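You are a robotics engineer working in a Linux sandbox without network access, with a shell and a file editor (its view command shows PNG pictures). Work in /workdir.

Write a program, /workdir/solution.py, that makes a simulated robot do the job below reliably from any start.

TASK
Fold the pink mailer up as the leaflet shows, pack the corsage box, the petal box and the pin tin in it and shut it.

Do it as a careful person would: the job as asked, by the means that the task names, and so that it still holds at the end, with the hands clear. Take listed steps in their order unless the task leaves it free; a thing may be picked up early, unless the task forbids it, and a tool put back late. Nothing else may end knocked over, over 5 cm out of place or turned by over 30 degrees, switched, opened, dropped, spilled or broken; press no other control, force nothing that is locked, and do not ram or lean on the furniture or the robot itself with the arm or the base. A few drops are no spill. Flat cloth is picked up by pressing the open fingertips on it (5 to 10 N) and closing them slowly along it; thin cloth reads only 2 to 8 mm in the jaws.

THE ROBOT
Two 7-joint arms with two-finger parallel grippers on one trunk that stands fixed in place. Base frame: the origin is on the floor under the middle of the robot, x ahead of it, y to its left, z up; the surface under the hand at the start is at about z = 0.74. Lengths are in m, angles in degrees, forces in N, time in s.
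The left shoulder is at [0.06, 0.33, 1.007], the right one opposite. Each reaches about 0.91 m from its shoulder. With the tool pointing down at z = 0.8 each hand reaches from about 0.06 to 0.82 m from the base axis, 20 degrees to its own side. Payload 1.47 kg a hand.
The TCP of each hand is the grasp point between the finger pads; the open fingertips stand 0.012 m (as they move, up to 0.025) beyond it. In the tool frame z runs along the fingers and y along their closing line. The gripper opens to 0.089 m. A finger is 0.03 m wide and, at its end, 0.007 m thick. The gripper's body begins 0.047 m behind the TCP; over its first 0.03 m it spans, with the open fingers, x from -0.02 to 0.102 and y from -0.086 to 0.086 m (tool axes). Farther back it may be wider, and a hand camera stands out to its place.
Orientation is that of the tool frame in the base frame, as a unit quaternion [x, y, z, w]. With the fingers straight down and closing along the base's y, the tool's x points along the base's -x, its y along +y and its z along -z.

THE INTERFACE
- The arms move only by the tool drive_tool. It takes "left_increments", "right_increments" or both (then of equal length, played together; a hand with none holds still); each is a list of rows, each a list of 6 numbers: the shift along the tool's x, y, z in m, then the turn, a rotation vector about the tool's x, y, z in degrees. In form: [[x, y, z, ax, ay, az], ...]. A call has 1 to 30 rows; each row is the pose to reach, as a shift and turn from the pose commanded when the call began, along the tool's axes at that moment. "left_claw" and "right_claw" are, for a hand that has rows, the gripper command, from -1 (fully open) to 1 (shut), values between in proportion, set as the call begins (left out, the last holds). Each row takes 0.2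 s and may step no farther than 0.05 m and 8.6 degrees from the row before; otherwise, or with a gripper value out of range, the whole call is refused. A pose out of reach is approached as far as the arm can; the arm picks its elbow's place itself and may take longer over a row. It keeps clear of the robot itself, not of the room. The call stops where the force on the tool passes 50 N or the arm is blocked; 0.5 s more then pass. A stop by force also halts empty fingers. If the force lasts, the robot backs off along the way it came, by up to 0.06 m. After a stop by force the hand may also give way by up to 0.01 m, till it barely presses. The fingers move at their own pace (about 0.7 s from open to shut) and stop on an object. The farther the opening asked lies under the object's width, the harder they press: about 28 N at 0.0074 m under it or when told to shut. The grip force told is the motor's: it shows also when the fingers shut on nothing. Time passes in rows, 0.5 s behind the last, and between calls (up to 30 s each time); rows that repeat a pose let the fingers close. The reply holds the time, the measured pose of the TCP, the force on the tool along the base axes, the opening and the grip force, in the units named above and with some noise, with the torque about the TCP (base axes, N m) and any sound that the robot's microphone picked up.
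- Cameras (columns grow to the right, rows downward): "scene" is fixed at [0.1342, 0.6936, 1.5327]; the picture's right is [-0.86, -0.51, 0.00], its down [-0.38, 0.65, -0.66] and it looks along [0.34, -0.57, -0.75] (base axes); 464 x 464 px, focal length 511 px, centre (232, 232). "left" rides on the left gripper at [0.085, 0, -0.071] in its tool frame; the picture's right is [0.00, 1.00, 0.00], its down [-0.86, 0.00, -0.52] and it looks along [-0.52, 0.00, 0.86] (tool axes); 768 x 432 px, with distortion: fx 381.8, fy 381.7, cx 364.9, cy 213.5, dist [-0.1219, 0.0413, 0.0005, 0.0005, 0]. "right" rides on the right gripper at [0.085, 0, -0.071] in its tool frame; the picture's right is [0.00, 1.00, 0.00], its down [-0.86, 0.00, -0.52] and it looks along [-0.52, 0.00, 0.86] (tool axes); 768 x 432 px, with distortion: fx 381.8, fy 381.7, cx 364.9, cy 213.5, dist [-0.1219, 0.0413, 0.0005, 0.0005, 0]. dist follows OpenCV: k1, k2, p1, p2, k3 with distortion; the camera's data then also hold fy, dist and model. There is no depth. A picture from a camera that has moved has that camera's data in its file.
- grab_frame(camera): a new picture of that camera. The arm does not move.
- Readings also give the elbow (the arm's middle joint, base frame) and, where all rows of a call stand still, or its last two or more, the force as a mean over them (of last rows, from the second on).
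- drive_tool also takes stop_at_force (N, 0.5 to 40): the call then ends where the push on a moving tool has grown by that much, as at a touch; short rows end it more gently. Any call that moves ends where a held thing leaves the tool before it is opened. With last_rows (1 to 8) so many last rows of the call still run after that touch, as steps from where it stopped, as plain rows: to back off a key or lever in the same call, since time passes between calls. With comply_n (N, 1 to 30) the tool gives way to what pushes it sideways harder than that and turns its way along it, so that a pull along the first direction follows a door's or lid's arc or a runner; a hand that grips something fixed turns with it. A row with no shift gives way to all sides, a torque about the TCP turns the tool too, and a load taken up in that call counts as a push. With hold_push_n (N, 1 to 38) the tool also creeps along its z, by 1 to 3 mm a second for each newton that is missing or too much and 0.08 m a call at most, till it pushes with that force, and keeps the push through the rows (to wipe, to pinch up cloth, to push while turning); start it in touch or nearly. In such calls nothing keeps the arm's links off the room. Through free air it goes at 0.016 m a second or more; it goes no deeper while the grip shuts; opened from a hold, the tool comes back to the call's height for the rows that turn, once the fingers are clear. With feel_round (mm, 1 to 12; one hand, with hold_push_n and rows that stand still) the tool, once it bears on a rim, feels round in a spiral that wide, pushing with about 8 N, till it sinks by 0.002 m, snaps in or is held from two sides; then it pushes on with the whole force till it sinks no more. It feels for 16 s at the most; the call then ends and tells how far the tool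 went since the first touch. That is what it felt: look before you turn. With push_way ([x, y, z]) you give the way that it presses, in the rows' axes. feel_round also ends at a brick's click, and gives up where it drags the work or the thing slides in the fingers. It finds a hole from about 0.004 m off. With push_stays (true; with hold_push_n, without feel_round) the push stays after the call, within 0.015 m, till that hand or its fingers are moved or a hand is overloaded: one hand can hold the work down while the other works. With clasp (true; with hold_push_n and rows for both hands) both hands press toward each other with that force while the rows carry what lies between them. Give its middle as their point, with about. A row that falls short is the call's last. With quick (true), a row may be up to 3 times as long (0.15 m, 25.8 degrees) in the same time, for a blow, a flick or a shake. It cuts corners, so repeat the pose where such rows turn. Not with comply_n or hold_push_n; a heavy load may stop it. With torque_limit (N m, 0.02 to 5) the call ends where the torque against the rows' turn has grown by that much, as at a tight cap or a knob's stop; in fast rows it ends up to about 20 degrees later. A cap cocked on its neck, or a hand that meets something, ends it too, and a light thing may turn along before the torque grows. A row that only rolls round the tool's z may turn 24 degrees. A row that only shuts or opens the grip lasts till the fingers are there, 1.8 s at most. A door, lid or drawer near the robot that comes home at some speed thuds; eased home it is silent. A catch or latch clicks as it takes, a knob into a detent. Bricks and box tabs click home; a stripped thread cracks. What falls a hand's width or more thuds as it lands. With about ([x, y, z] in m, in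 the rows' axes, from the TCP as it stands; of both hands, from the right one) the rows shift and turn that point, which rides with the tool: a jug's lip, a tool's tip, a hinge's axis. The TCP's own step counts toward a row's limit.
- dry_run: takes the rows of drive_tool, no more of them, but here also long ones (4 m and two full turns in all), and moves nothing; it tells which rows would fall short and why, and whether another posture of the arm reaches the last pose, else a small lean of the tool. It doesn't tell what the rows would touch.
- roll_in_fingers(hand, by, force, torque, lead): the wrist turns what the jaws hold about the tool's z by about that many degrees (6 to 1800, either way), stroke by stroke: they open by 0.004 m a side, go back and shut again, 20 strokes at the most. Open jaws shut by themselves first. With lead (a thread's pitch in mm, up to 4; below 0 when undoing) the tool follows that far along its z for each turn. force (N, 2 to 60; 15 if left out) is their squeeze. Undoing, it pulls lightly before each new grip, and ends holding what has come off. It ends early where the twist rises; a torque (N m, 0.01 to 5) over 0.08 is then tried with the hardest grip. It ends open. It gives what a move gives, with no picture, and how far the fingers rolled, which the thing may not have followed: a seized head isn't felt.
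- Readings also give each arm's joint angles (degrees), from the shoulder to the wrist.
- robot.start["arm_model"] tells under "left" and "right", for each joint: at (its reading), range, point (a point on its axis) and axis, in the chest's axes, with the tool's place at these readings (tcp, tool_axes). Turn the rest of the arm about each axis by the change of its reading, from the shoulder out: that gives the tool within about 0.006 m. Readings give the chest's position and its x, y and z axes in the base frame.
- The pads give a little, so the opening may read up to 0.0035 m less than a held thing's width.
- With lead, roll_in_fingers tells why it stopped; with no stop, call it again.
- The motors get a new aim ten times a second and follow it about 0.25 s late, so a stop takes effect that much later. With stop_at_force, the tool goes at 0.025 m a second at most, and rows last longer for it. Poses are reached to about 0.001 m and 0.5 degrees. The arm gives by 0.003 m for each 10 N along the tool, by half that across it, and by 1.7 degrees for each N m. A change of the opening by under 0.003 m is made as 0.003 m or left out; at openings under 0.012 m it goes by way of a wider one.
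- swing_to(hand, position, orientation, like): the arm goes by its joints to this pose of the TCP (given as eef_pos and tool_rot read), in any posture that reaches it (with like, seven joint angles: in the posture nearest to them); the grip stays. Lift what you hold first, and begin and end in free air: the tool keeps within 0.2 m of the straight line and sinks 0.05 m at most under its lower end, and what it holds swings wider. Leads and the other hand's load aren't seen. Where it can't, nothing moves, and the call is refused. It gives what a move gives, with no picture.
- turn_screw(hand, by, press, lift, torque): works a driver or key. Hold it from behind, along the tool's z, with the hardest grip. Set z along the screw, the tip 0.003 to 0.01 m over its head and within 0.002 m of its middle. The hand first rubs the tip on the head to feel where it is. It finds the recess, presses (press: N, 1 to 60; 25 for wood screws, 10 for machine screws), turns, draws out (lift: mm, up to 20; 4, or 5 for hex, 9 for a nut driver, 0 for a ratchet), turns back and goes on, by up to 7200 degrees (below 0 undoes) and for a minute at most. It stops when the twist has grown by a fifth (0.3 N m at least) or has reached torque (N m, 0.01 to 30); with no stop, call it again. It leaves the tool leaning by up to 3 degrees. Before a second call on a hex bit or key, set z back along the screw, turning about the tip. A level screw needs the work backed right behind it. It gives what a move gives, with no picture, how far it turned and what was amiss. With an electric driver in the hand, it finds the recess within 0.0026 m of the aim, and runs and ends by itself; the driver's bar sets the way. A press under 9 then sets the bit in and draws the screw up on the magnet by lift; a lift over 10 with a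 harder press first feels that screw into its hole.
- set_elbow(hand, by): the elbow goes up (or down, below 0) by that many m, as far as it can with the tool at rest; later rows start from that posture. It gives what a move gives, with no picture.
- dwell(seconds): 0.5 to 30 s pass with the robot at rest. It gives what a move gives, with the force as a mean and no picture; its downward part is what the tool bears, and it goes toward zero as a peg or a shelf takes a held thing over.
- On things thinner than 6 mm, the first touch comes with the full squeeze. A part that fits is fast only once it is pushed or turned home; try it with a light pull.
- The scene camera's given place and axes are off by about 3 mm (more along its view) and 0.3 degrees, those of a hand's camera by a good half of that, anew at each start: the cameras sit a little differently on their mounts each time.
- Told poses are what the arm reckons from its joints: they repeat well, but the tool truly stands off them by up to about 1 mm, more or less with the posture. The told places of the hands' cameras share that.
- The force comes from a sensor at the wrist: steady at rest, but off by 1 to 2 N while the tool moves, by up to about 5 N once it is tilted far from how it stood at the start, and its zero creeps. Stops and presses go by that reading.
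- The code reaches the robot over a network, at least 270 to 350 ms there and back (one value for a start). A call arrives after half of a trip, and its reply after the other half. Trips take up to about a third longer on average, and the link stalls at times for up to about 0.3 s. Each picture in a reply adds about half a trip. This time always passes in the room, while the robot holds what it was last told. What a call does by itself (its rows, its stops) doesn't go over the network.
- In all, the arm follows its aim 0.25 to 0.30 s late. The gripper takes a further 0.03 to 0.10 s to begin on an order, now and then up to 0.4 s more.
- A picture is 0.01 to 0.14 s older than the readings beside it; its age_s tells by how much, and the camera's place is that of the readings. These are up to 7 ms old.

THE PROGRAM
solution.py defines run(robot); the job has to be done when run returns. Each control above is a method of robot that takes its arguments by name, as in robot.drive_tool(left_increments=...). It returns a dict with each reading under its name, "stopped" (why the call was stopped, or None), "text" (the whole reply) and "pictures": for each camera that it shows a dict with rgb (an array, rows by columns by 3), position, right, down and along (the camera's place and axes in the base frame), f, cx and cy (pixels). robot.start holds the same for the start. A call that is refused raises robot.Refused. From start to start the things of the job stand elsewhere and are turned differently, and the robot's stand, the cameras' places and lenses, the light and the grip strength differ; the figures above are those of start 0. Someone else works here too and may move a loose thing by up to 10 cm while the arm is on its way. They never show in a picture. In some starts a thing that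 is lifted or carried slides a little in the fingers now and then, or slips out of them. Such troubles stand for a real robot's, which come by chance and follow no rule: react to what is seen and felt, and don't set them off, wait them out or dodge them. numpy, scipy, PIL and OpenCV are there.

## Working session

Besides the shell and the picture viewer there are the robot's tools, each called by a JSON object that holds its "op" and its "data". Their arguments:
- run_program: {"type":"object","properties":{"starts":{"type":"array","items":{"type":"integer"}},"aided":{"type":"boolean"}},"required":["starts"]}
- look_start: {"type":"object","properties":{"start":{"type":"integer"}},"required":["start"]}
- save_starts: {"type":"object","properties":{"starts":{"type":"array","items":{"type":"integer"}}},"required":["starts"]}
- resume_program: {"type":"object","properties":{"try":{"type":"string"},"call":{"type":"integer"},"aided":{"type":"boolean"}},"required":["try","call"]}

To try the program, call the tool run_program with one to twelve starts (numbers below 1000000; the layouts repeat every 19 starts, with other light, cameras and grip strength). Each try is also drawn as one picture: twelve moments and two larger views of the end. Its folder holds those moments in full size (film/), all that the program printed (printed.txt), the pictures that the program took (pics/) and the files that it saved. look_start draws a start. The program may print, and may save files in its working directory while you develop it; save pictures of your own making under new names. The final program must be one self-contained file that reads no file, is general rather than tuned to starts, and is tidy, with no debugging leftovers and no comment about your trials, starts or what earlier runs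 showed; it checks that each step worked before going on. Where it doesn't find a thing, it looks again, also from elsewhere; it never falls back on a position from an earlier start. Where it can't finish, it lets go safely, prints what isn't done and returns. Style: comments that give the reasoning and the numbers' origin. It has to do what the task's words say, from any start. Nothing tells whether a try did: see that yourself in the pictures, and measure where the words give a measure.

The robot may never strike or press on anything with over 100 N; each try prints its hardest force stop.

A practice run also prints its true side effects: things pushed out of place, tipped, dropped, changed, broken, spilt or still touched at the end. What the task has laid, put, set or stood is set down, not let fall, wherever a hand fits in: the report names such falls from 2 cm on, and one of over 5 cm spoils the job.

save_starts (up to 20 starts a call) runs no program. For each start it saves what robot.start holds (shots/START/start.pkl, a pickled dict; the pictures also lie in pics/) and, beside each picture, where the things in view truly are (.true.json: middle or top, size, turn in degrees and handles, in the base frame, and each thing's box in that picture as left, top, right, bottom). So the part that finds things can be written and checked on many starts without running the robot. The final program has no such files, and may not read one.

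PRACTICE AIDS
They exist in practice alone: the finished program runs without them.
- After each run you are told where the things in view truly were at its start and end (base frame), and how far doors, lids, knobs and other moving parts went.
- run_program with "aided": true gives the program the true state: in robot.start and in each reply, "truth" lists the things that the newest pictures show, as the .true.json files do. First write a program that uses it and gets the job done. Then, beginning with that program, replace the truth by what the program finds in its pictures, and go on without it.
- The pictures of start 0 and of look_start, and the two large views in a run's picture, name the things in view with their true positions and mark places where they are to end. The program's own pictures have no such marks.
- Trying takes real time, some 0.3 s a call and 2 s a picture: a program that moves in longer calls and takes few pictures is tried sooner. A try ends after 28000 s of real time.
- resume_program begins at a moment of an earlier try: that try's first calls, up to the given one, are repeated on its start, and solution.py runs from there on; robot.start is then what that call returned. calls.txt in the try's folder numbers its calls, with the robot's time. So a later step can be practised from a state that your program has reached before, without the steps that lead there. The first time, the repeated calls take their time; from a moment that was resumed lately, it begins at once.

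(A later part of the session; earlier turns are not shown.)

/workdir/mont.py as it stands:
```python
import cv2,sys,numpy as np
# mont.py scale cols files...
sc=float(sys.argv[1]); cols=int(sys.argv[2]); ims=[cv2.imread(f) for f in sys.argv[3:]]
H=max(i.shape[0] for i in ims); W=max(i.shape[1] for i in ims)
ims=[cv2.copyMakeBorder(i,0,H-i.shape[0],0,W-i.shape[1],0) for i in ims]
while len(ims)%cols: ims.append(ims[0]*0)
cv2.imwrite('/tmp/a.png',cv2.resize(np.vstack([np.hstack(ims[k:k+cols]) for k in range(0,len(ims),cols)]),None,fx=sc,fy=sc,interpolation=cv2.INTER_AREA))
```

{"op": "run_program", "data": {"starts": [158,159,160,161,162,163,164,165,166,167]}}

```text
start 158: the program ran to its end; ended at 703 s after 343 calls; force stops 0; side effects: none; picture: runs/119_start158/film.png
truly, at the start (base frame, m): pink mailer middle [0.49, 0.278, 0.741], turned -69.0 degrees; corsage box middle [0.573, -0.177, 0.756], turned -133.0 degrees; pink mailer inside top [0.494, 0.28, 0.743], turned -69.0 degrees; petal box middle [0.511, -0.119, 0.755], turned -133.0 degrees; pin tin middle [0.449, -0.061, 0.754], turned -133.0 degrees; pink mailer back wall middle [0.577, 0.311, 0.741], turned to -0.0 degrees (shut 90.0, open 0.0); pink mailer left back ear middle [0.531, 0.43, 0.741], turned to 0.0 degrees (shut 90.0, open 0.0); pink mailer left outer wall middle [0.442, 0.405, 0.741], turned to 0.0 degrees (shut 90.0, open 0.0); order board middle [0.511, -0.119, 0.743], turned -133.0 degrees; pink mailer left wall top middle [0.43, 0.437, 0.741], turned to 0.0 degrees (shut 90.0, open 0.0); pink mailer lid middle [0.663, 0.344, 0.741], turned to 0.0 degrees (shut 90.0, open 0.0); pink mailer left lid wing middle [0.623, 0.452, 0.741], turned to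 0.0 degrees (shut 90.0, open 0.0); pink mailer front wall middle [0.404, 0.246, 0.741], turned to 0.0 degrees (shut 90.0, open 0.0); pink mailer left front ear middle [0.359, 0.365, 0.741], turned to -0.0 degrees (shut 90.0, open 0.0); pink mailer left inner wall middle [0.418, 0.469, 0.741], turned to 0.0 degrees (shut 90.0, open 0.0); pink mailer right back ear middle [0.621, 0.192, 0.741], turned to 0.0 degrees (shut 90.0, open 0.0)
truly, at the end (base frame, m): pink mailer left wall top middle [0.446, 0.309, 0.804], turned to 93.4 degrees (shut 90.0, open 0.0); pink mailer left outer wall middle [0.446, 0.312, 0.773], turned to 89.6 degrees (shut 90.0, open 0.0); pink mailer left lid wing middle [0.447, 0.301, 0.779], turned to 89.7 degrees (shut 90.0, open 0.0); pink mailer left inner wall middle [0.446, 0.305, 0.773], turned to 85.9 degrees (shut 90.0, open 0.0); pink mailer right wall top middle [0.449, 0.108, 0.804], turned to 92.5 degrees (shut 90.0, open 0.0); pink mailer lid middle [0.448, 0.209, 0.802], turned to 91.5 degrees (shut 90.0, open 0.0); pink mailer back wall middle [0.509, 0.209, 0.773], turned to 90.7 degrees (shut 90.0, open 0.0); pink mailer right outer wall middle [0.449, 0.105, 0.773], turned to 89.6 degrees (shut 90.0, open 0.0); pink mailer tuck flap middle [0.389, 0.208, 0.772], turned to 88.1 degrees (shut 90.0, open 0.0); pink mailer front wall middle [0.386, 0.208, 0.773], turned to 89.7 degrees (shut 90.0, open 0.0); pink mailer right inner wall middle [0.449, 0.112, 0.773], turned to 86.8 degrees (shut 90.0, open 0.0); pink mailer right lid wing middle [0.449, 0.122, 0.779], turned to 103.1 degrees (shut 90.0, open 0.0); order board middle [0.511, -0.119, 0.743], turned -133.0 degrees
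truly, parts that move: pink mailer back wall turns from 90 (shut) to 0 (open) degrees: -0 at the start, -0.3 to 162.9 on the way, 90.7 at the end; pink mailer left back ear turns from 90 (shut) to 0 (open) degrees: 0 at the start, -78.7 to 163.8 on the way, 89.6 at the end; pink mailer left outer wall turns from 90 (shut) to 0 (open) degrees: 0 at the start, 0 to 90.4 on the way, 89.6 at the end; pink mailer left wall top turns from 90 (shut) to 0 (open) degrees: 0 at the start, 0 to 99.2 on the way, 93.4 at the end; pink mailer lid turns from 90 (shut) to 0 (open) degrees: 0 at the start, -78.1 to 91.5 on the way, 91.5 at the end; pink mailer left lid wing turns from 90 (shut) to 0 (open) degrees: 0 at the start, 0 to 167.4 on the way, 89.7 at the end; pink mailer front wall turns from 90 (shut) to 0 (open) degrees: 0 at the start, 0 to 160.8 on the way, 89.7 at the end; pink mailer left front ear turns from 90 (shut) to 0 (open) degrees: -0 at the start, -76.7 to 164.9 on the way, 89.5 at the end
The mailer is folded, packed and shut.

start 159: the program ran to its end; ended at 713 s after 360 calls; force stops 0; side effects: none; picture: runs/119_start159/film.png
truly, at the start (base frame, m): pink mailer middle [0.369, 0.181, 0.741], turned -90.0 degrees; corsage box middle [0.267, -0.149, 0.756], turned 84.0 degrees; pink mailer inside top [0.373, 0.181, 0.743], turned -90.0 degrees; petal box middle [0.351, -0.158, 0.755], turned 84.0 degrees; pin tin middle [0.436, -0.167, 0.754], turned 84.0 degrees; pink mailer back wall middle [0.463, 0.181, 0.741], turned to -0.0 degrees (shut 90.0, open 0.0); order board middle [0.351, -0.158, 0.743], turned 84.0 degrees; pink mailer right back ear middle [0.461, 0.053, 0.741], turned to 0.0 degrees (shut 90.0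, open 0.0); pink mailer lid middle [0.554, 0.18, 0.741], turned to -0.0 degrees (shut 90.0, open 0.0); pink mailer right outer wall middle [0.369, 0.046, 0.741], turned to 0.0 degrees (shut 90.0, open 0.0); pink mailer left back ear middle [0.462, 0.308, 0.741], turned to 0.0 degrees (shut 90.0, open 0.0); pink mailer front wall middle [0.277, 0.181, 0.741], turned to 0.0 degrees (shut 90.0, open 0.0); pink mailer left outer wall middle [0.37, 0.316, 0.741], turned to 0.0 degrees (shut 90.0, open 0.0); pink mailer right lid wing middle [0.555, 0.065, 0.741], turned to 0.0 degrees (shut 90.0, open 0.0); pink mailer right inner wall middle [0.369, -0.023, 0.741], turned to 0.0 degrees (shut 90.0, open 0.0); pink mailer right wall top middle [0.369, 0.011, 0.741], turned to 0.0 degrees (shut 90.0, open 0.0)
truly, at the end (base frame, m): pink mailer left wall top middle [0.441, 0.304, 0.804], turned to 92.5 degrees (shut 90.0, open 0.0); pink mailer left outer wall middle [0.441, 0.308, 0.773], turned to 89.6 degrees (shut 90.0, open 0.0); pink mailer left lid wing middle [0.442, 0.297, 0.779], turned to 89.0 degrees (shut 90.0, open 0.0); pink mailer left inner wall middle [0.441, 0.301, 0.773], turned to 86.8 degrees (shut 90.0, open 0.0); pink mailer right wall top middle [0.443, 0.104, 0.805], turned to 88.6 degrees (shut 90.0, open 0.0); pink mailer lid middle [0.443, 0.204, 0.802], turned to 91.5 degrees (shut 90.0, open 0.0); pink mailer right outer wall middle [0.444, 0.101, 0.773], turned to 89.6 degrees (shut 90.0, open 0.0); pink mailer back wall middle [0.503, 0.205, 0.773], turned to 90.7 degrees (shut 90.0, open 0.0); pink mailer tuck flap middle [0.384, 0.203, 0.772], turned to 88.1 degrees (shut 90.0, open 0.0); pink mailer front wall middle [0.381, 0.203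, 0.773], turned to 89.7 degrees (shut 90.0, open 0.0); pink mailer right inner wall middle [0.443, 0.108, 0.774], turned to 90.7 degrees (shut 90.0, open 0.0); pink mailer right lid wing middle [0.444, 0.118, 0.779], turned to 103.2 degrees (shut 90.0, open 0.0); order board middle [0.351, -0.158, 0.743], turned 84.0 degrees; mailer leaflet middle [0.839, 0.329, 0.873], turned -107.0 degrees
truly, parts that move: pink mailer back wall turns from 90 (shut) to 0 (open) degrees: -0 at the start, -0.3 to 163.4 on the way, 90.7 at the end; pink mailer right back ear turns from 90 (shut) to 0 (open) degrees: 0 at the start, -40.9 to 153.9 on the way, 89.5 at the end; pink mailer lid turns from 90 (shut) to 0 (open) degrees: -0 at the start, -78.4 to 91.5 on the way, 91.5 at the end; pink mailer right outer wall turns from 90 (shut) to 0 (open) degrees: 0 at the start, -0.3 to 90.4 on the way, 89.6 at the end; pink mailer left back ear turns from 90 (shut) to 0 (open) degrees: 0 at the start, -78.8 to 159.4 on the way, 89.5 at the end; pink mailer front wall turns from 90 (shut) to 0 (open) degrees: 0 at the start, 0 to 161.1 on the way, 89.7 at the end; pink mailer left outer wall turns from 90 (shut) to 0 (open) degrees: 0 at the start, 0 to 90.4 on the way, 89.6 at the end; pink mailer right lid wing turns from 90 (shut) to 0 (open) degrees: 0 at the start, 0 to 172 on the way, 103.2 at the end
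packing the petal box: stopped in row 10 (right hand): the held thing left the tool; the commanded pose is now the measured one; looking again
packing the petal box: trying again
The mailer is folded, packed and shut.

start 160: the program ran to its end; ended at 838 s after 404 calls; force stops 0; side effects: none; picture: runs/119_start160/film.png
truly, at the start (base frame, m): pink mailer middle [0.438, 0.255, 0.741], turned -103.0 degrees; corsage box middle [0.511, 0.004, 0.756], turned 34.0 degrees; pink mailer inside top [0.442, 0.254, 0.743], turned -103.0 degrees; petal box middle [0.559, -0.066, 0.755], turned 34.0 degrees; pin tin middle [0.607, -0.137, 0.754], turned 34.0 degrees; order board middle [0.559, -0.066, 0.743], turned 34.0 degrees; pink mailer front wall middle [0.347, 0.276, 0.741], turned to 0.0 degrees (shut 90.0, open 0.0); pink mailer right front ear middle [0.32, 0.151, 0.741], turned to -0.0 degrees (shut 90.0, open 0.0); pink mailer right outer wall middle [0.408, 0.123, 0.741], turned to 0.0 degrees (shut 90.0, open 0.0); pink mailer back wall middle [0.529, 0.234, 0.741], turned to -0.0 degrees (shut 90.0, open 0.0); pink mailer right inner wall middle [0.392, 0.056, 0.741], turned to 0.0 degrees (shut 90.0, open 0.0); pink mailer left front ear middle [0.377, 0.4, 0.741], turned to -0.0 degrees (shut 90.0, open 0.0); pink mailer right wall top middle [0.4, 0.089, 0.741], turned to 0.0 degrees (shut 90.0, open 0.0); pink mailer left outer wall middle [0.468, 0.386, 0.741], turned to 0.0 degrees (shut 90.0, open 0.0); pink mailer right back ear middle [0.499, 0.11, 0.741], turned to 0.0 degrees (shut 90.0, open 0.0); pink mailer left wall top middle [0.476, 0.42, 0.741], turned to 0.0 degrees (shut 90.0, open 0.0)
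truly, at the end (base frame, m): pink mailer middle [0.444, 0.208, 0.741], turned -90.0 degrees; pink mailer left wall top middle [0.444, 0.309, 0.805], turned to 88.9 degrees (shut 90.0, open 0.0); pink mailer left outer wall middle [0.444, 0.312, 0.773], turned to 89.6 degrees (shut 90.0, open 0.0); pink mailer left lid wing middle [0.445, 0.301, 0.779], turned to 89.1 degrees (shut 90.0, open 0.0); pink mailer left inner wall middle [0.444, 0.305, 0.774], turned to 90.4 degrees (shut 90.0, open 0.0); pink mailer right wall top middle [0.443, 0.108, 0.804], turned to 93.3 degrees (shut 90.0, open 0.0); pink mailer lid middle [0.444, 0.208, 0.802], turned to 91.5 degrees (shut 90.0, open 0.0); pink mailer right outer wall middle [0.443, 0.105, 0.773], turned to 89.6 degrees (shut 90.0, open 0.0); pink mailer back wall middle [0.505, 0.208, 0.773], turned to 90.7 degrees (shut 90.0, open 0.0); pink mailer tuck flap middle [0.385, 0.209, 0.772], turned to 88.1 degrees (shut 90.0, open 0.0); pink mailer right inner wall middle [0.443, 0.112, 0.773], turned to 86.0 degrees (shut 90.0, open 0.0); pink mailer front wall middle [0.382, 0.209, 0.773], turned to 89.7 degrees (shut 90.0, open 0.0); pink mailer right lid wing middle [0.444, 0.122, 0.779], turned to 103.2 degrees (shut 90.0, open 0.0); order board middle [0.559, -0.066, 0.743], turned 34.0 degrees
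truly, parts that move: pink mailer front wall turns from 90 (shut) to 0 (open) degrees: 0 at the start, 0 to 161.7 on the way, 89.7 at the end; pink mailer right front ear turns from 90 (shut) to 0 (open) degrees: -0 at the start, -78.9 to 162.3 on the way, 89.5 at the end; pink mailer right outer wall turns from 90 (shut) to 0 (open) degrees: 0 at the start, -0.6 to 90.4 on the way, 89.6 at the end; pink mailer back wall turns from 90 (shut) to 0 (open) degrees: -0 at the start, -0.2 to 163.4 on the way, 90.7 at the end; pink mailer right inner wall turns from 90 (shut) to 0 (open) degrees: 0 at the start, 0 to 107.4 on the way, 86 at the end; pink mailer left front ear turns from 90 (shut) to 0 (open) degrees: -0 at the start, -78.9 to 166.9 on the way, 89.5 at the end; pink mailer right wall top turns from 90 (shut) to 0 (open) degrees: 0 at the start, 0 to 99.4 on the way, 93.3 at the end; pink mailer left outer wall turns from 90 (shut) to 0 (open) degrees: 0 at the start, 0 to 90.4 on the way, 89.6 at the end
packing the corsage box: stopped in row 10 (right hand): the held thing left the tool; the commanded pose is now the measured one; looking again
packing the corsage box: trying again
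The mailer is folded, packed and shut.

start 161: the program ran to its end; ended at 717 s after 344 calls; force stops 0; side effects: none; picture: runs/119_start161/film.png
truly, at the start (base frame, m): pink mailer middle [0.525, 0.245, 0.741], turned -57.0 degrees; corsage box middle [0.56, -0.264, 0.756], turned -139.0 degrees; pink mailer inside top [0.528, 0.247, 0.743], turned -57.0 degrees; petal box middle [0.504, -0.2, 0.755], turned -139.0 degrees; pin tin middle [0.449, -0.136, 0.754], turned -139.0 degrees; pink mailer front wall middle [0.447, 0.195, 0.741], turned to 0.0 degrees (shut 90.0, open 0.0); pink mailer left front ear middle [0.378, 0.302, 0.741], turned to -0.0 degrees (shut 90.0, open 0.0); order board middle [0.504, -0.2, 0.743], turned -139.0 degrees; pink mailer left outer wall middle [0.451, 0.358, 0.741], turned to 0.0 degrees (shut 90.0, open 0.0); pink mailer left wall top middle [0.432, 0.387, 0.741], turned to 0.0 degrees (shut 90.0, open 0.0); pink mailer right front ear middle [0.518, 0.088, 0.741], turned to -0.0 degrees (shut 90.0, open 0.0); pink mailer left inner wall middle [0.413, 0.416, 0.741], turned to 0.0 degrees (shut 90.0, open 0.0); pink mailer back wall middle [0.603, 0.296, 0.741], turned to -0.0 degrees (shut 90.0, open 0.0); pink mailer right outer wall middle [0.599, 0.132, 0.741], turned to 0.0 degrees (shut 90.0, open 0.0); pink mailer left back ear middle [0.532, 0.402, 0.741], turned to 0.0 degrees (shut 90.0, open 0.0); pink mailer right wall top middle [0.618, 0.103, 0.741], turned to 0.0 degrees (shut 90.0, open 0.0)
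truly, at the end (base frame, m): pink mailer left wall top middle [0.45, 0.306, 0.804], turned to 93.3 degrees (shut 90.0, open 0.0); pink mailer left outer wall middle [0.45, 0.309, 0.773], turned to 89.6 degrees (shut 90.0, open 0.0); pink mailer left lid wing middle [0.45, 0.298, 0.779], turned to 89.0 degrees (shut 90.0, open 0.0); pink mailer left inner wall middle [0.45, 0.302, 0.773], turned to 86.1 degrees (shut 90.0, open 0.0); pink mailer right wall top middle [0.451, 0.105, 0.804], turned to 92.5 degrees (shut 90.0, open 0.0); pink mailer lid middle [0.451, 0.206, 0.802], turned to 91.5 degrees (shut 90.0, open 0.0); pink mailer right outer wall middle [0.451, 0.102, 0.773], turned to 89.6 degrees (shut 90.0, open 0.0); pink mailer back wall middle [0.512, 0.206, 0.773], turned to 90.7 degrees (shut 90.0, open 0.0); pink mailer right inner wall middle [0.451, 0.109, 0.773], turned to 86.9 degrees (shut 90.0, open 0.0); pink mailer tuck flap middle [0.392, 0.205, 0.772], turned to 88.1 degrees (shut 90.0, open 0.0); pink mailer right lid wing middle [0.452, 0.119, 0.779], turned to 103.2 degrees (shut 90.0, open 0.0); pink mailer front wall middle [0.389, 0.205, 0.773], turned to 89.7 degrees (shut 90.0, open 0.0); order board middle [0.504, -0.2, 0.743], turned -139.0 degrees
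truly, parts that move: pink mailer front wall turns from 90 (shut) to 0 (open) degrees: 0 at the start, 0 to 161.3 on the way, 89.7 at the end; pink mailer left front ear turns from 90 (shut) to 0 (open) degrees: -0 at the start, -78.5 to 163.6 on the way, 89.5 at the end; pink mailer left outer wall turns from 90 (shut) to 0 (open) degrees: 0 at the start, 0 to 90.4 on the way, 89.6 at the end; pink mailer left wall top turns from 90 (shut) to 0 (open) degrees: 0 at the start, 0 to 98.7 on the way, 93.3 at the end; pink mailer right front ear turns from 90 (shut) to 0 (open) degrees: -0 at the start, -78.5 to 165.6 on the way, 89.5 at the end; pink mailer left inner wall turns from 90 (shut) to 0 (open) degrees: 0 at the start, 0 to 108.9 on the way, 86.1 at the end; pink mailer back wall turns from 90 (shut) to 0 (open) degrees: -0 at the start, -0.2 to 163.1 on the way, 90.7 at the end; pink mailer right outer wall turns from 90 (shut) to 0 (open) degrees: 0 at the start, 0 to 90.4 on the way, 89.6 at the end
The mailer is folded, packed and shut.

start 162: the program ran to its end; ended at 724 s after 347 calls; force stops 0; side effects: none; picture: runs/119_start162/film.png
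truly, at the start (base frame, m): pink mailer middle [0.427, 0.19, 0.741], turned -58.0 degrees; corsage box middle [0.413, -0.169, 0.756], turned 106.0 degrees; pink mailer inside top [0.43, 0.192, 0.743], turned -58.0 degrees; petal box middle [0.495, -0.146, 0.755], turned 106.0 degrees; pin tin middle [0.576, -0.123, 0.754], turned 106.0 degrees; order board middle [0.495, -0.146, 0.743], turned 106.0 degrees; pink mailer front wall middle [0.348, 0.141, 0.741], turned to 0.0 degrees (shut 90.0, open 0.0); pink mailer back wall middle [0.506, 0.239, 0.741], turned to -0.0 degrees (shut 90.0, open 0.0); pink mailer left outer wall middle [0.356, 0.304, 0.741], turned to 0.0 degrees (shut 90.0, open 0.0); pink mailer left front ear middle [0.282, 0.25, 0.741], turned to -0.0 degrees (shut 90.0, open 0.0); pink mailer left back ear middle [0.437, 0.346, 0.741], turned to 0.0 degrees (shut 90.0, open 0.0); pink mailer right outer wall middle [0.498, 0.075, 0.741], turned to 0.0 degrees (shut 90.0, open 0.0); pink mailer left wall top middle [0.337, 0.334, 0.741], turned to 0.0 degrees (shut 90.0, open 0.0); pink mailer right front ear middle [0.416, 0.033, 0.741], turned to -0.0 degrees (shut 90.0, open 0.0); pink mailer right back ear middle [0.572, 0.13, 0.741], turned to 0.0 degrees (shut 90.0, open 0.0); pink mailer right wall top middle [0.516, 0.045, 0.741], turned to 0.0 degrees (shut 90.0, open 0.0)
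truly, at the end (base frame, m): pink mailer left wall top middle [0.439, 0.304, 0.804], turned to 92.8 degrees (shut 90.0, open 0.0); pink mailer left outer wall middle [0.439, 0.307, 0.773], turned to 89.6 degrees (shut 90.0, open 0.0); pink mailer left inner wall middle [0.439, 0.3, 0.773], turned to 86.5 degrees (shut 90.0, open 0.0); pink mailer left lid wing middle [0.44, 0.295, 0.779], turned to 91.9 degrees (shut 90.0, open 0.0); pink mailer right wall top middle [0.445, 0.104, 0.804], turned to 90.9 degrees (shut 90.0, open 0.0); pink mailer lid middle [0.443, 0.204, 0.802], turned to 91.5 degrees (shut 90.0, open 0.0); pink mailer back wall middle [0.503, 0.205, 0.773], turned to 90.7 degrees (shut 90.0, open 0.0); pink mailer right outer wall middle [0.445, 0.1, 0.773], turned to 89.6 degrees (shut 90.0, open 0.0); pink mailer tuck flap middle [0.383, 0.202, 0.772], turned to 88.1 degrees (shut 90.0, open 0.0); pink mailer front wall middle [0.38, 0.202, 0.773], turned to 89.7 degrees (shut 90.0, open 0.0); pink mailer right inner wall middle [0.444, 0.107, 0.773], turned to 88.4 degrees (shut 90.0, open 0.0); pink mailer right lid wing middle [0.445, 0.117, 0.779], turned to 103.2 degrees (shut 90.0, open 0.0); order board middle [0.495, -0.146, 0.743], turned 106.0 degrees
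truly, parts that move: pink mailer front wall turns from 90 (shut) to 0 (open) degrees: 0 at the start, 0 to 160.5 on the way, 89.7 at the end; pink mailer back wall turns from 90 (shut) to 0 (open) degrees: -0 at the start, -0.2 to 162.9 on the way, 90.7 at the end; pink mailer left outer wall turns from 90 (shut) to 0 (open) degrees: 0 at the start, 0 to 90.4 on the way, 89.6 at the end; pink mailer left front ear turns from 90 (shut) to 0 (open) degrees: -0 at the start, -75.6 to 165.7 on the way, 89.5 at the end; pink mailer left back ear turns from 90 (shut) to 0 (open) degrees: 0 at the start, -78.8 to 156.7 on the way, 89.6 at the end; pink mailer right outer wall turns from 90 (shut) to 0 (open) degrees: 0 at the start, 0 to 90.4 on the way, 89.6 at the end; pink mailer left wall top turns from 90 (shut) to 0 (open) degrees: 0 at the start, 0 to 98.7 on the way, 92.8 at the end; pink mailer right front ear turns from 90 (shut) to 0 (open) degrees: -0 at the start, -75.6 to 166.9 on the way, 89.5 at the end
The mailer is folded, packed and shut.

start 163: the program ran to its end; ended at 737 s after 360 calls; force stops 0; side effects: none; picture: runs/119_start163/film.png
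truly, at the start (base frame, m): pink mailer middle [0.45, 0.105, 0.741], turned -59.0 degrees; corsage box middle [0.333, -0.3, 0.756], turned 88.0 degrees; pink mailer inside top [0.454, 0.107, 0.743], turned -59.0 degrees; petal box middle [0.418, -0.304, 0.755], turned 88.0 degrees; pin tin middle [0.502, -0.307, 0.754], turned 88.0 degrees; order board middle [0.418, -0.304, 0.743], turned 88.0 degrees; pink mailer front wall middle [0.37, 0.058, 0.741], turned to 0.0 degrees (shut 90.0, open 0.0); pink mailer right front ear middle [0.436, -0.051, 0.741], turned to -0.0 degrees (shut 90.0, open 0.0); pink mailer right outer wall middle [0.519, -0.011, 0.741], turned to 0.0 degrees (shut 90.0, open 0.0); pink mailer left front ear middle [0.306, 0.168, 0.741], turned to -0.0 degrees (shut 90.0, open 0.0); pink mailer right wall top middle [0.537, -0.041, 0.741], turned to 0.0 degrees (shut 90.0, open 0.0); pink mailer back wall middle [0.53, 0.153, 0.741], turned to -0.0 degrees (shut 90.0, open 0.0); pink mailer left outer wall middle [0.381, 0.221, 0.741], turned to 0.0 degrees (shut 90.0, open 0.0); pink mailer right inner wall middle [0.554, -0.07, 0.741], turned to 0.0 degrees (shut 90.0, open 0.0); pink mailer right back ear middle [0.594, 0.043, 0.741], turned to 0.0 degrees (shut 90.0, open 0.0); pink mailer left wall top middle [0.363, 0.251, 0.741], turned to 0.0 degrees (shut 90.0, open 0.0)
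truly, at the end (base frame, m): pink mailer middle [0.449, 0.205, 0.741], turned -90.0 degrees; pink mailer left wall top middle [0.449, 0.306, 0.804], turned to 90.8 degrees (shut 90.0, open 0.0); pink mailer left outer wall middle [0.449, 0.309, 0.773], turned to 89.6 degrees (shut 90.0, open 0.0); pink mailer left lid wing middle [0.45, 0.298, 0.779], turned to 89.1 degrees (shut 90.0, open 0.0); pink mailer left inner wall middle [0.449, 0.302, 0.773], turned to 88.6 degrees (shut 90.0, open 0.0); pink mailer right wall top middle [0.45, 0.105, 0.804], turned to 92.8 degrees (shut 90.0, open 0.0); pink mailer lid middle [0.45, 0.205, 0.802], turned to 91.5 degrees (shut 90.0, open 0.0); pink mailer right outer wall middle [0.45, 0.102, 0.773], turned to 89.6 degrees (shut 90.0, open 0.0); pink mailer back wall middle [0.511, 0.205, 0.773], turned to 90.7 degrees (shut 90.0, open 0.0); pink mailer tuck flap middle [0.391, 0.205, 0.772], turned to 88.1 degrees (shut 90.0, open 0.0); pink mailer front wall middle [0.388, 0.205, 0.773], turned to 89.7 degrees (shut 90.0, open 0.0); pink mailer right inner wall middle [0.45, 0.109, 0.773], turned to 86.5 degrees (shut 90.0, open 0.0); pink mailer right lid wing middle [0.45, 0.119, 0.779], turned to 103.2 degrees (shut 90.0, open 0.0); order board middle [0.418, -0.304, 0.743], turned 88.0 degrees
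truly, parts that move: pink mailer front wall turns from 90 (shut) to 0 (open) degrees: 0 at the start, 0 to 161.3 on the way, 89.7 at the end; pink mailer right front ear turns from 90 (shut) to 0 (open) degrees: -0 at the start, -78.6 to 163.5 on the way, 89.5 at the end; pink mailer right outer wall turns from 90 (shut) to 0 (open) degrees: 0 at the start, -0.2 to 90.4 on the way, 89.6 at the end; pink mailer left front ear turns from 90 (shut) to 0 (open) degrees: -0 at the start, -78.6 to 162.2 on the way, 89.5 at the end; pink mailer right wall top turns from 90 (shut) to 0 (open) degrees: 0 at the start, 0 to 98.9 on the way, 92.8 at the end; pink mailer back wall turns from 90 (shut) to 0 (open) degrees: -0 at the start, -0.2 to 163 on the way, 90.7 at the end; pink mailer left outer wall turns from 90 (shut) to 0 (open) degrees: 0 at the start, 0 to 90.4 on the way, 89.6 at the end; pink mailer right inner wall turns from 90 (shut) to 0 (open) degrees: 0 at the start, 0 to 109.4 on the way, 86.5 at the end
creasing the front wall: swing_to was refused: it found no way there; nothing moved; looking again
The mailer is folded, packed and shut.

start 164: the program ran to its end; ended at 743 s after 356 calls; force stops 0; side effects: none; picture: runs/119_start164/film.png
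truly, at the start (base frame, m): pink mailer middle [0.388, 0.128, 0.741], turned -61.0 degrees; corsage box middle [0.395, -0.389, 0.756], turned -170.0 degrees; pink mailer inside top [0.391, 0.13, 0.743], turned -61.0 degrees; petal box middle [0.38, -0.306, 0.755], turned -170.0 degrees; pin tin middle [0.365, -0.222, 0.754], turned -170.0 degrees; pink mailer right back ear middle [0.53, 0.061, 0.741], turned to 0.0 degrees (shut 90.0, open 0.0); order board middle [0.38, -0.306, 0.743], turned -170.0 degrees; pink mailer right outer wall middle [0.453, 0.01, 0.741], turned to 0.0 degrees (shut 90.0, open 0.0); pink mailer back wall middle [0.469, 0.173, 0.741], turned to -0.0 degrees (shut 90.0, open 0.0); pink mailer right wall top middle [0.47, -0.02, 0.741], turned to 0.0 degrees (shut 90.0, open 0.0); pink mailer right lid wing middle [0.606, 0.117, 0.741], turned to 0.0 degrees (shut 90.0, open 0.0); pink mailer right inner wall middle [0.487, -0.05, 0.741], turned to 0.0 degrees (shut 90.0, open 0.0); pink mailer lid middle [0.549, 0.218, 0.741], turned to -0.0 degrees (shut 90.0, open 0.0); pink mailer right front ear middle [0.37, -0.028, 0.741], turned to -0.0 degrees (shut 90.0, open 0.0); pink mailer front wall middle [0.307, 0.083, 0.741], turned to 0.0 degrees (shut 90.0, open 0.0); pink mailer tuck flap middle [0.625, 0.261, 0.741], turned to -0.0 degrees (shut 90.0, open 0.0)
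truly, at the end (base frame, m): pink mailer left wall top middle [0.443, 0.307, 0.804], turned to 93.2 degrees (shut 90.0, open 0.0); pink mailer left outer wall middle [0.443, 0.31, 0.773], turned to 89.6 degrees (shut 90.0, open 0.0); pink mailer left lid wing middle [0.444, 0.299, 0.779], turned to 89.0 degrees (shut 90.0, open 0.0); pink mailer left inner wall middle [0.443, 0.303, 0.773], turned to 86.1 degrees (shut 90.0, open 0.0); pink mailer right wall top middle [0.447, 0.107, 0.804], turned to 92.8 degrees (shut 90.0, open 0.0); pink mailer lid middle [0.446, 0.207, 0.802], turned to 91.5 degrees (shut 90.0, open 0.0); pink mailer back wall middle [0.506, 0.208, 0.773], turned to 90.7 degrees (shut 90.0, open 0.0); pink mailer tuck flap middle [0.386, 0.206, 0.772], turned to 88.1 degrees (shut 90.0, open 0.0); pink mailer right outer wall middle [0.447, 0.103, 0.773], turned to 89.6 degrees (shut 90.0, open 0.0); pink mailer front wall middle [0.383, 0.206, 0.773], turned to 89.7 degrees (shut 90.0, open 0.0); pink mailer right inner wall middle [0.447, 0.11, 0.773], turned to 86.6 degrees (shut 90.0, open 0.0); pink mailer right lid wing middle [0.447, 0.12, 0.779], turned to 103.2 degrees (shut 90.0, open 0.0); order board middle [0.38, -0.306, 0.743], turned -170.0 degrees
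truly, parts that move: pink mailer right back ear turns from 90 (shut) to 0 (open) degrees: 0 at the start, -78.8 to 155.5 on the way, 89.6 at the end; pink mailer right outer wall turns from 90 (shut) to 0 (open) degrees: 0 at the start, -0.7 to 90.4 on the way, 89.6 at the end; pink mailer back wall turns from 90 (shut) to 0 (open) degrees: -0 at the start, -0.1 to 163.1 on the way, 90.7 at the end; pink mailer right wall top turns from 90 (shut) to 0 (open) degrees: 0 at the start, 0 to 98.8 on the way, 92.8 at the end; pink mailer right lid wing turns from 90 (shut) to 0 (open) degrees: 0 at the start, 0 to 172 on the way, 103.2 at the end; pink mailer right inner wall turns from 90 (shut) to 0 (open) degrees: 0 at the start, 0 to 109.3 on the way, 86.6 at the end; pink mailer lid turns from 90 (shut) to 0 (open) degrees: -0 at the start, -78.2 to 91.5 on the way, 91.5 at the end; pink mailer right front ear turns from 90 (shut) to 0 (open) degrees: -0 at the start, -77.5 to 163.8 on the way, 89.5 at the end
The mailer is folded, packed and shut.

start 165: the program ran to its end; ended at 728 s after 349 calls; force stops 0; side effects: none; picture: runs/119_start165/film.png
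truly, at the start (base frame, m): pink mailer middle [0.403, 0.238, 0.741], turned -34.0 degrees; corsage box middle [0.506, -0.215, 0.756], turned -137.0 degrees; pink mailer inside top [0.405, 0.241, 0.743], turned -34.0 degrees; petal box middle [0.448, -0.153, 0.755], turned -137.0 degrees; pin tin middle [0.39, -0.091, 0.754], turned -137.0 degrees; order board middle [0.448, -0.153, 0.743], turned -137.0 degrees; pink mailer back wall middle [0.456, 0.315, 0.741], turned to -0.0 degrees (shut 90.0, open 0.0); pink mailer front wall middle [0.351, 0.161, 0.741], turned to 0.0 degrees (shut 90.0, open 0.0); pink mailer left outer wall middle [0.292, 0.313, 0.741], turned to 0.0 degrees (shut 90.0, open 0.0); pink mailer right front ear middle [0.457, 0.09, 0.741], turned to -0.0 degrees (shut 90.0, open 0.0); pink mailer left back ear middle [0.349, 0.385, 0.741], turned to 0.0 degrees (shut 90.0, open 0.0); pink mailer left front ear middle [0.246, 0.233, 0.741], turned to -0.0 degrees (shut 90.0, open 0.0); pink mailer right outer wall middle [0.515, 0.162, 0.741], turned to 0.0 degrees (shut 90.0, open 0.0); pink mailer left wall top middle [0.263, 0.333, 0.741], turned to 0.0 degrees (shut 90.0, open 0.0); pink mailer right back ear middle [0.56, 0.242, 0.741], turned to 0.0 degrees (shut 90.0, open 0.0); pink mailer lid middle [0.507, 0.39, 0.741], turned to 0.0 degrees (shut 90.0, open 0.0)
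truly, at the end (base frame, m): pink mailer left wall top middle [0.445, 0.309, 0.805], turned to 89.6 degrees (shut 90.0, open 0.0); pink mailer left outer wall middle [0.445, 0.313, 0.773], turned to 89.6 degrees (shut 90.0, open 0.0); pink mailer left lid wing middle [0.446, 0.302, 0.779], turned to 89.1 degrees (shut 90.0, open 0.0); pink mailer left inner wall middle [0.445, 0.306, 0.774], turned to 89.8 degrees (shut 90.0, open 0.0); pink mailer right wall top middle [0.45, 0.109, 0.804], turned to 91.9 degrees (shut 90.0, open 0.0); pink mailer lid middle [0.449, 0.209, 0.802], turned to 91.5 degrees (shut 90.0, open 0.0); pink mailer tuck flap middle [0.389, 0.208, 0.772], turned to 88.1 degrees (shut 90.0, open 0.0); pink mailer back wall middle [0.509, 0.211, 0.773], turned to 90.7 degrees (shut 90.0, open 0.0); pink mailer front wall middle [0.386, 0.208, 0.773], turned to 89.7 degrees (shut 90.0, open 0.0); pink mailer right outer wall middle [0.451, 0.106, 0.773], turned to 89.6 degrees (shut 90.0, open 0.0); pink mailer right inner wall middle [0.45, 0.113, 0.773], turned to 87.5 degrees (shut 90.0, open 0.0); pink mailer right lid wing middle [0.451, 0.123, 0.779], turned to 103.2 degrees (shut 90.0, open 0.0); order board middle [0.448, -0.153, 0.743], turned -137.0 degrees
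truly, parts that move: pink mailer back wall turns from 90 (shut) to 0 (open) degrees: -0 at the start, -0.1 to 164 on the way, 90.7 at the end; pink mailer front wall turns from 90 (shut) to 0 (open) degrees: 0 at the start, 0 to 160.8 on the way, 89.7 at the end; pink mailer left outer wall turns from 90 (shut) to 0 (open) degrees: 0 at the start, 0 to 90.4 on the way, 89.6 at the end; pink mailer right front ear turns from 90 (shut) to 0 (open) degrees: -0 at the start, -76.7 to 162.7 on the way, 89.5 at the end; pink mailer left back ear turns from 90 (shut) to 0 (open) degrees: 0 at the start, -78.8 to 157.3 on the way, 89.5 at the end; pink mailer left front ear turns from 90 (shut) to 0 (open) degrees: -0 at the start, -76.7 to 165.9 on the way, 89.5 at the end; pink mailer right outer wall turns from 90 (shut) to 0 (open) degrees: 0 at the start, -0.8 to 90.4 on the way, 89.6 at the end; pink mailer left wall top turns from 90 (shut) to 0 (open) degrees: 0 at the start, 0 to 98.9 on the way, 89.6 at the end
The mailer is folded, packed and shut.

start 166: the program ran to its end; ended at 704 s after 344 calls; force stops 0; side effects: none; picture: runs/119_start166/film.png
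truly, at the start (base frame, m): pink mailer middle [0.524, 0.227, 0.741], turned -78.0 degrees; corsage box middle [0.531, -0.1, 0.756], turned -46.0 degrees; pink mailer inside top [0.528, 0.228, 0.743], turned -78.0 degrees; petal box middle [0.47, -0.159, 0.755], turned -46.0 degrees; pin tin middle [0.409, -0.218, 0.754], turned -46.0 degrees; order board middle [0.47, -0.159, 0.743], turned -46.0 degrees; pink mailer right inner wall middle [0.568, 0.028, 0.741], turned to 0.0 degrees (shut 90.0, open 0.0); pink mailer right front ear middle [0.462, 0.083, 0.741], turned to -0.0 degrees (shut 90.0, open 0.0); pink mailer right wall top middle [0.56, 0.062, 0.741], turned to 0.0 degrees (shut 90.0, open 0.0); pink mailer front wall middle [0.434, 0.208, 0.741], turned to 0.0 degrees (shut 90.0, open 0.0); pink mailer right outer wall middle [0.553, 0.096, 0.741], turned to 0.0 degrees (shut 90.0, open 0.0); pink mailer left front ear middle [0.408, 0.332, 0.741], turned to -0.0 degrees (shut 90.0, open 0.0); pink mailer left outer wall middle [0.496, 0.359, 0.741], turned to 0.0 degrees (shut 90.0, open 0.0); pink mailer left wall top middle [0.488, 0.393, 0.741], turned to 0.0 degrees (shut 90.0, open 0.0); pink mailer back wall middle [0.615, 0.247, 0.741], turned to -0.0 degrees (shut 90.0, open 0.0); pink mailer right back ear middle [0.641, 0.123, 0.741], turned to 0.0 degrees (shut 90.0, open 0.0)
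truly, at the end (base frame, m): pink mailer left wall top middle [0.444, 0.307, 0.804], turned to 93.5 degrees (shut 90.0, open 0.0); pink mailer left outer wall middle [0.444, 0.311, 0.773], turned to 89.6 degrees (shut 90.0, open 0.0); pink mailer left lid wing middle [0.445, 0.3, 0.779], turned to 89.0 degrees (shut 90.0, open 0.0); pink mailer left inner wall middle [0.444, 0.303, 0.773], turned to 85.8 degrees (shut 90.0, open 0.0); pink mailer right wall top middle [0.446, 0.107, 0.804], turned to 92.7 degrees (shut 90.0, open 0.0); pink mailer lid middle [0.446, 0.207, 0.802], turned to 91.5 degrees (shut 90.0, open 0.0); pink mailer back wall middle [0.506, 0.208, 0.773], turned to 90.7 degrees (shut 90.0, open 0.0); pink mailer tuck flap middle [0.387, 0.207, 0.772], turned to 88.1 degrees (shut 90.0, open 0.0); pink mailer right outer wall middle [0.446, 0.104, 0.773], turned to 89.6 degrees (shut 90.0, open 0.0); pink mailer front wall middle [0.384, 0.207, 0.773], turned to 89.7 degrees (shut 90.0, open 0.0); pink mailer right inner wall middle [0.446, 0.111, 0.773], turned to 86.6 degrees (shut 90.0, open 0.0); pink mailer right lid wing middle [0.447, 0.12, 0.779], turned to 103.2 degrees (shut 90.0, open 0.0); order board middle [0.47, -0.159, 0.743], turned -46.0 degrees
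truly, parts that move: pink mailer right inner wall turns from 90 (shut) to 0 (open) degrees: 0 at the start, 0 to 108.6 on the way, 86.6 at the end; pink mailer right front ear turns from 90 (shut) to 0 (open) degrees: -0 at the start, -76.3 to 167.6 on the way, 89.5 at the end; pink mailer right wall top turns from 90 (shut) to 0 (open) degrees: 0 at the start, 0 to 98.9 on the way, 92.7 at the end; pink mailer front wall turns from 90 (shut) to 0 (open) degrees: 0 at the start, 0 to 160.7 on the way, 89.7 at the end; pink mailer right outer wall turns from 90 (shut) to 0 (open) degrees: 0 at the start, -0.6 to 90.4 on the way, 89.6 at the end; pink mailer left front ear turns from 90 (shut) to 0 (open) degrees: -0 at the start, -76.3 to 168.1 on the way, 89.5 at the end; pink mailer left outer wall turns from 90 (shut) to 0 (open) degrees: 0 at the start, 0 to 90.4 on the way, 89.6 at the end; pink mailer left wall top turns from 90 (shut) to 0 (open) degrees: 0 at the start, 0 to 99 on the way, 93.5 at the end
The mailer is folded, packed and shut.

start 167: the program ran to its end; ended at 703 s after 341 calls; force stops 0; side effects: none; picture: runs/119_start167/film.png
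truly, at the start (base frame, m): pink mailer middle [0.444, 0.236, 0.741], turned -97.0 degrees; corsage box middle [0.436, -0.087, 0.756], turned 35.0 degrees; pink mailer inside top [0.448, 0.236, 0.743], turned -97.0 degrees; petal box middle [0.486, -0.156, 0.755], turned 35.0 degrees; pin tin middle [0.535, -0.225, 0.754], turned 35.0 degrees; order board middle [0.486, -0.156, 0.743], turned 35.0 degrees; pink mailer front wall middle [0.352, 0.248, 0.741], turned to 0.0 degrees (shut 90.0, open 0.0); pink mailer right outer wall middle [0.427, 0.102, 0.741], turned to 0.0 degrees (shut 90.0, open 0.0); pink mailer right front ear middle [0.337, 0.122, 0.741], turned to -0.0 degrees (shut 90.0, open 0.0); pink mailer right inner wall middle [0.418, 0.034, 0.741], turned to 0.0 degrees (shut 90.0, open 0.0); pink mailer back wall middle [0.537, 0.224, 0.741], turned to -0.0 degrees (shut 90.0, open 0.0); pink mailer right wall top middle [0.422, 0.068, 0.741], turned to 0.0 degrees (shut 90.0, open 0.0); pink mailer right back ear middle [0.519, 0.098, 0.741], turned to 0.0 degrees (shut 90.0, open 0.0); pink mailer left outer wall middle [0.462, 0.37, 0.741], turned to 0.0 degrees (shut 90.0, open 0.0); pink mailer left front ear middle [0.37, 0.374, 0.741], turned to -0.0 degrees (shut 90.0, open 0.0); pink mailer left back ear middle [0.552, 0.351, 0.741], turned to 0.0 degrees (shut 90.0, open 0.0)
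truly, at the end (base frame, m): pink mailer left wall top middle [0.448, 0.309, 0.805], turned to 89.1 degrees (shut 90.0, open 0.0); pink mailer left outer wall middle [0.448, 0.313, 0.773], turned to 89.6 degrees (shut 90.0, open 0.0); pink mailer left inner wall middle [0.448, 0.305, 0.774], turned to 90.3 degrees (shut 90.0, open 0.0); pink mailer right wall top middle [0.448, 0.109, 0.804], turned to 92.7 degrees (shut 90.0, open 0.0); pink mailer lid middle [0.449, 0.209, 0.802], turned to 91.5 degrees (shut 90.0, open 0.0); pink mailer right outer wall middle [0.448, 0.106, 0.773], turned to 89.6 degrees (shut 90.0, open 0.0); pink mailer tuck flap middle [0.389, 0.209, 0.772], turned to 88.1 degrees (shut 90.0, open 0.0); pink mailer front wall middle [0.386, 0.209, 0.773], turned to 89.7 degrees (shut 90.0, open 0.0); pink mailer back wall middle [0.509, 0.209, 0.773], turned to 90.7 degrees (shut 90.0, open 0.0); pink mailer right inner wall middle [0.448, 0.113, 0.773], turned to 86.7 degrees (shut 90.0, open 0.0); pink mailer right lid wing middle [0.449, 0.122, 0.779], turned to 103.2 degrees (shut 90.0, open 0.0); order board middle [0.486, -0.156, 0.743], turned 35.0 degrees
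truly, parts that move: pink mailer front wall turns from 90 (shut) to 0 (open) degrees: 0 at the start, 0 to 161 on the way, 89.7 at the end; pink mailer right outer wall turns from 90 (shut) to 0 (open) degrees: 0 at the start, -0.4 to 90.4 on the way, 89.6 at the end; pink mailer right front ear turns from 90 (shut) to 0 (open) degrees: -0 at the start, -77.3 to 166.6 on the way, 89.5 at the end; pink mailer right inner wall turns from 90 (shut) to 0 (open) degrees: 0 at the start, 0 to 109.7 on the way, 86.7 at the end; pink mailer back wall turns from 90 (shut) to 0 (open) degrees: -0 at the start, -0.2 to 163.2 on the way, 90.7 at the end; pink mailer right wall top turns from 90 (shut) to 0 (open) degrees: 0 at the start, 0 to 98.9 on the way, 92.7 at the end; pink mailer right back ear turns from 90 (shut) to 0 (open) degrees: 0 at the start, -40.5 to 159 on the way, 89.6 at the end; pink mailer left outer wall turns from 90 (shut) to 0 (open) degrees: 0 at the start, 0 to 90.4 on the way, 89.6 at the end
The mailer is folded, packed and shut.
```

```bash
cd /workdir && cat /tmp/mont.py; python /tmp/mont.py 119
```

```text
import sys,glob,json,os,numpy as np
from PIL import Image,ImageDraw
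run=sys.argv[1]; ds=sorted(glob.glob(f'runs/{run}_start*'))
W,H=384,216; im=Image.new('RGB',(W*4,H*((2*len(ds)+3)//4)))
for i,d in enumerate(ds):
    c=[]
    for f in sorted(glob.glob(d+'/pics/*_right.json'),key=lambda f:int(os.path.basename(f).split('_')[0])):
        j=json.load(open(f)); p=j['position']
        if p[1]>0.15 and 0.95<p[2]<1.0 and j['along'][2]<-0.8: c.append(f)
    a=Image.open(c[-1].replace('.json','.png')).resize((W,H))
    last=sorted(glob.glob(d+'/pics/*_right.png'),key=lambda f:int(os.path.basename(f).split('_')[0]))[-1]
    b=Image.open(last).resize((W,H))
    for k,x in enumerate((a,b)):
        ImageDraw.Draw(x).text((4,4),d[-3:],fill='yellow'); n=2*i+k; im.paste(x,(W*(n%4),H*(n//4)))
im.save('/tmp/m.png')
```

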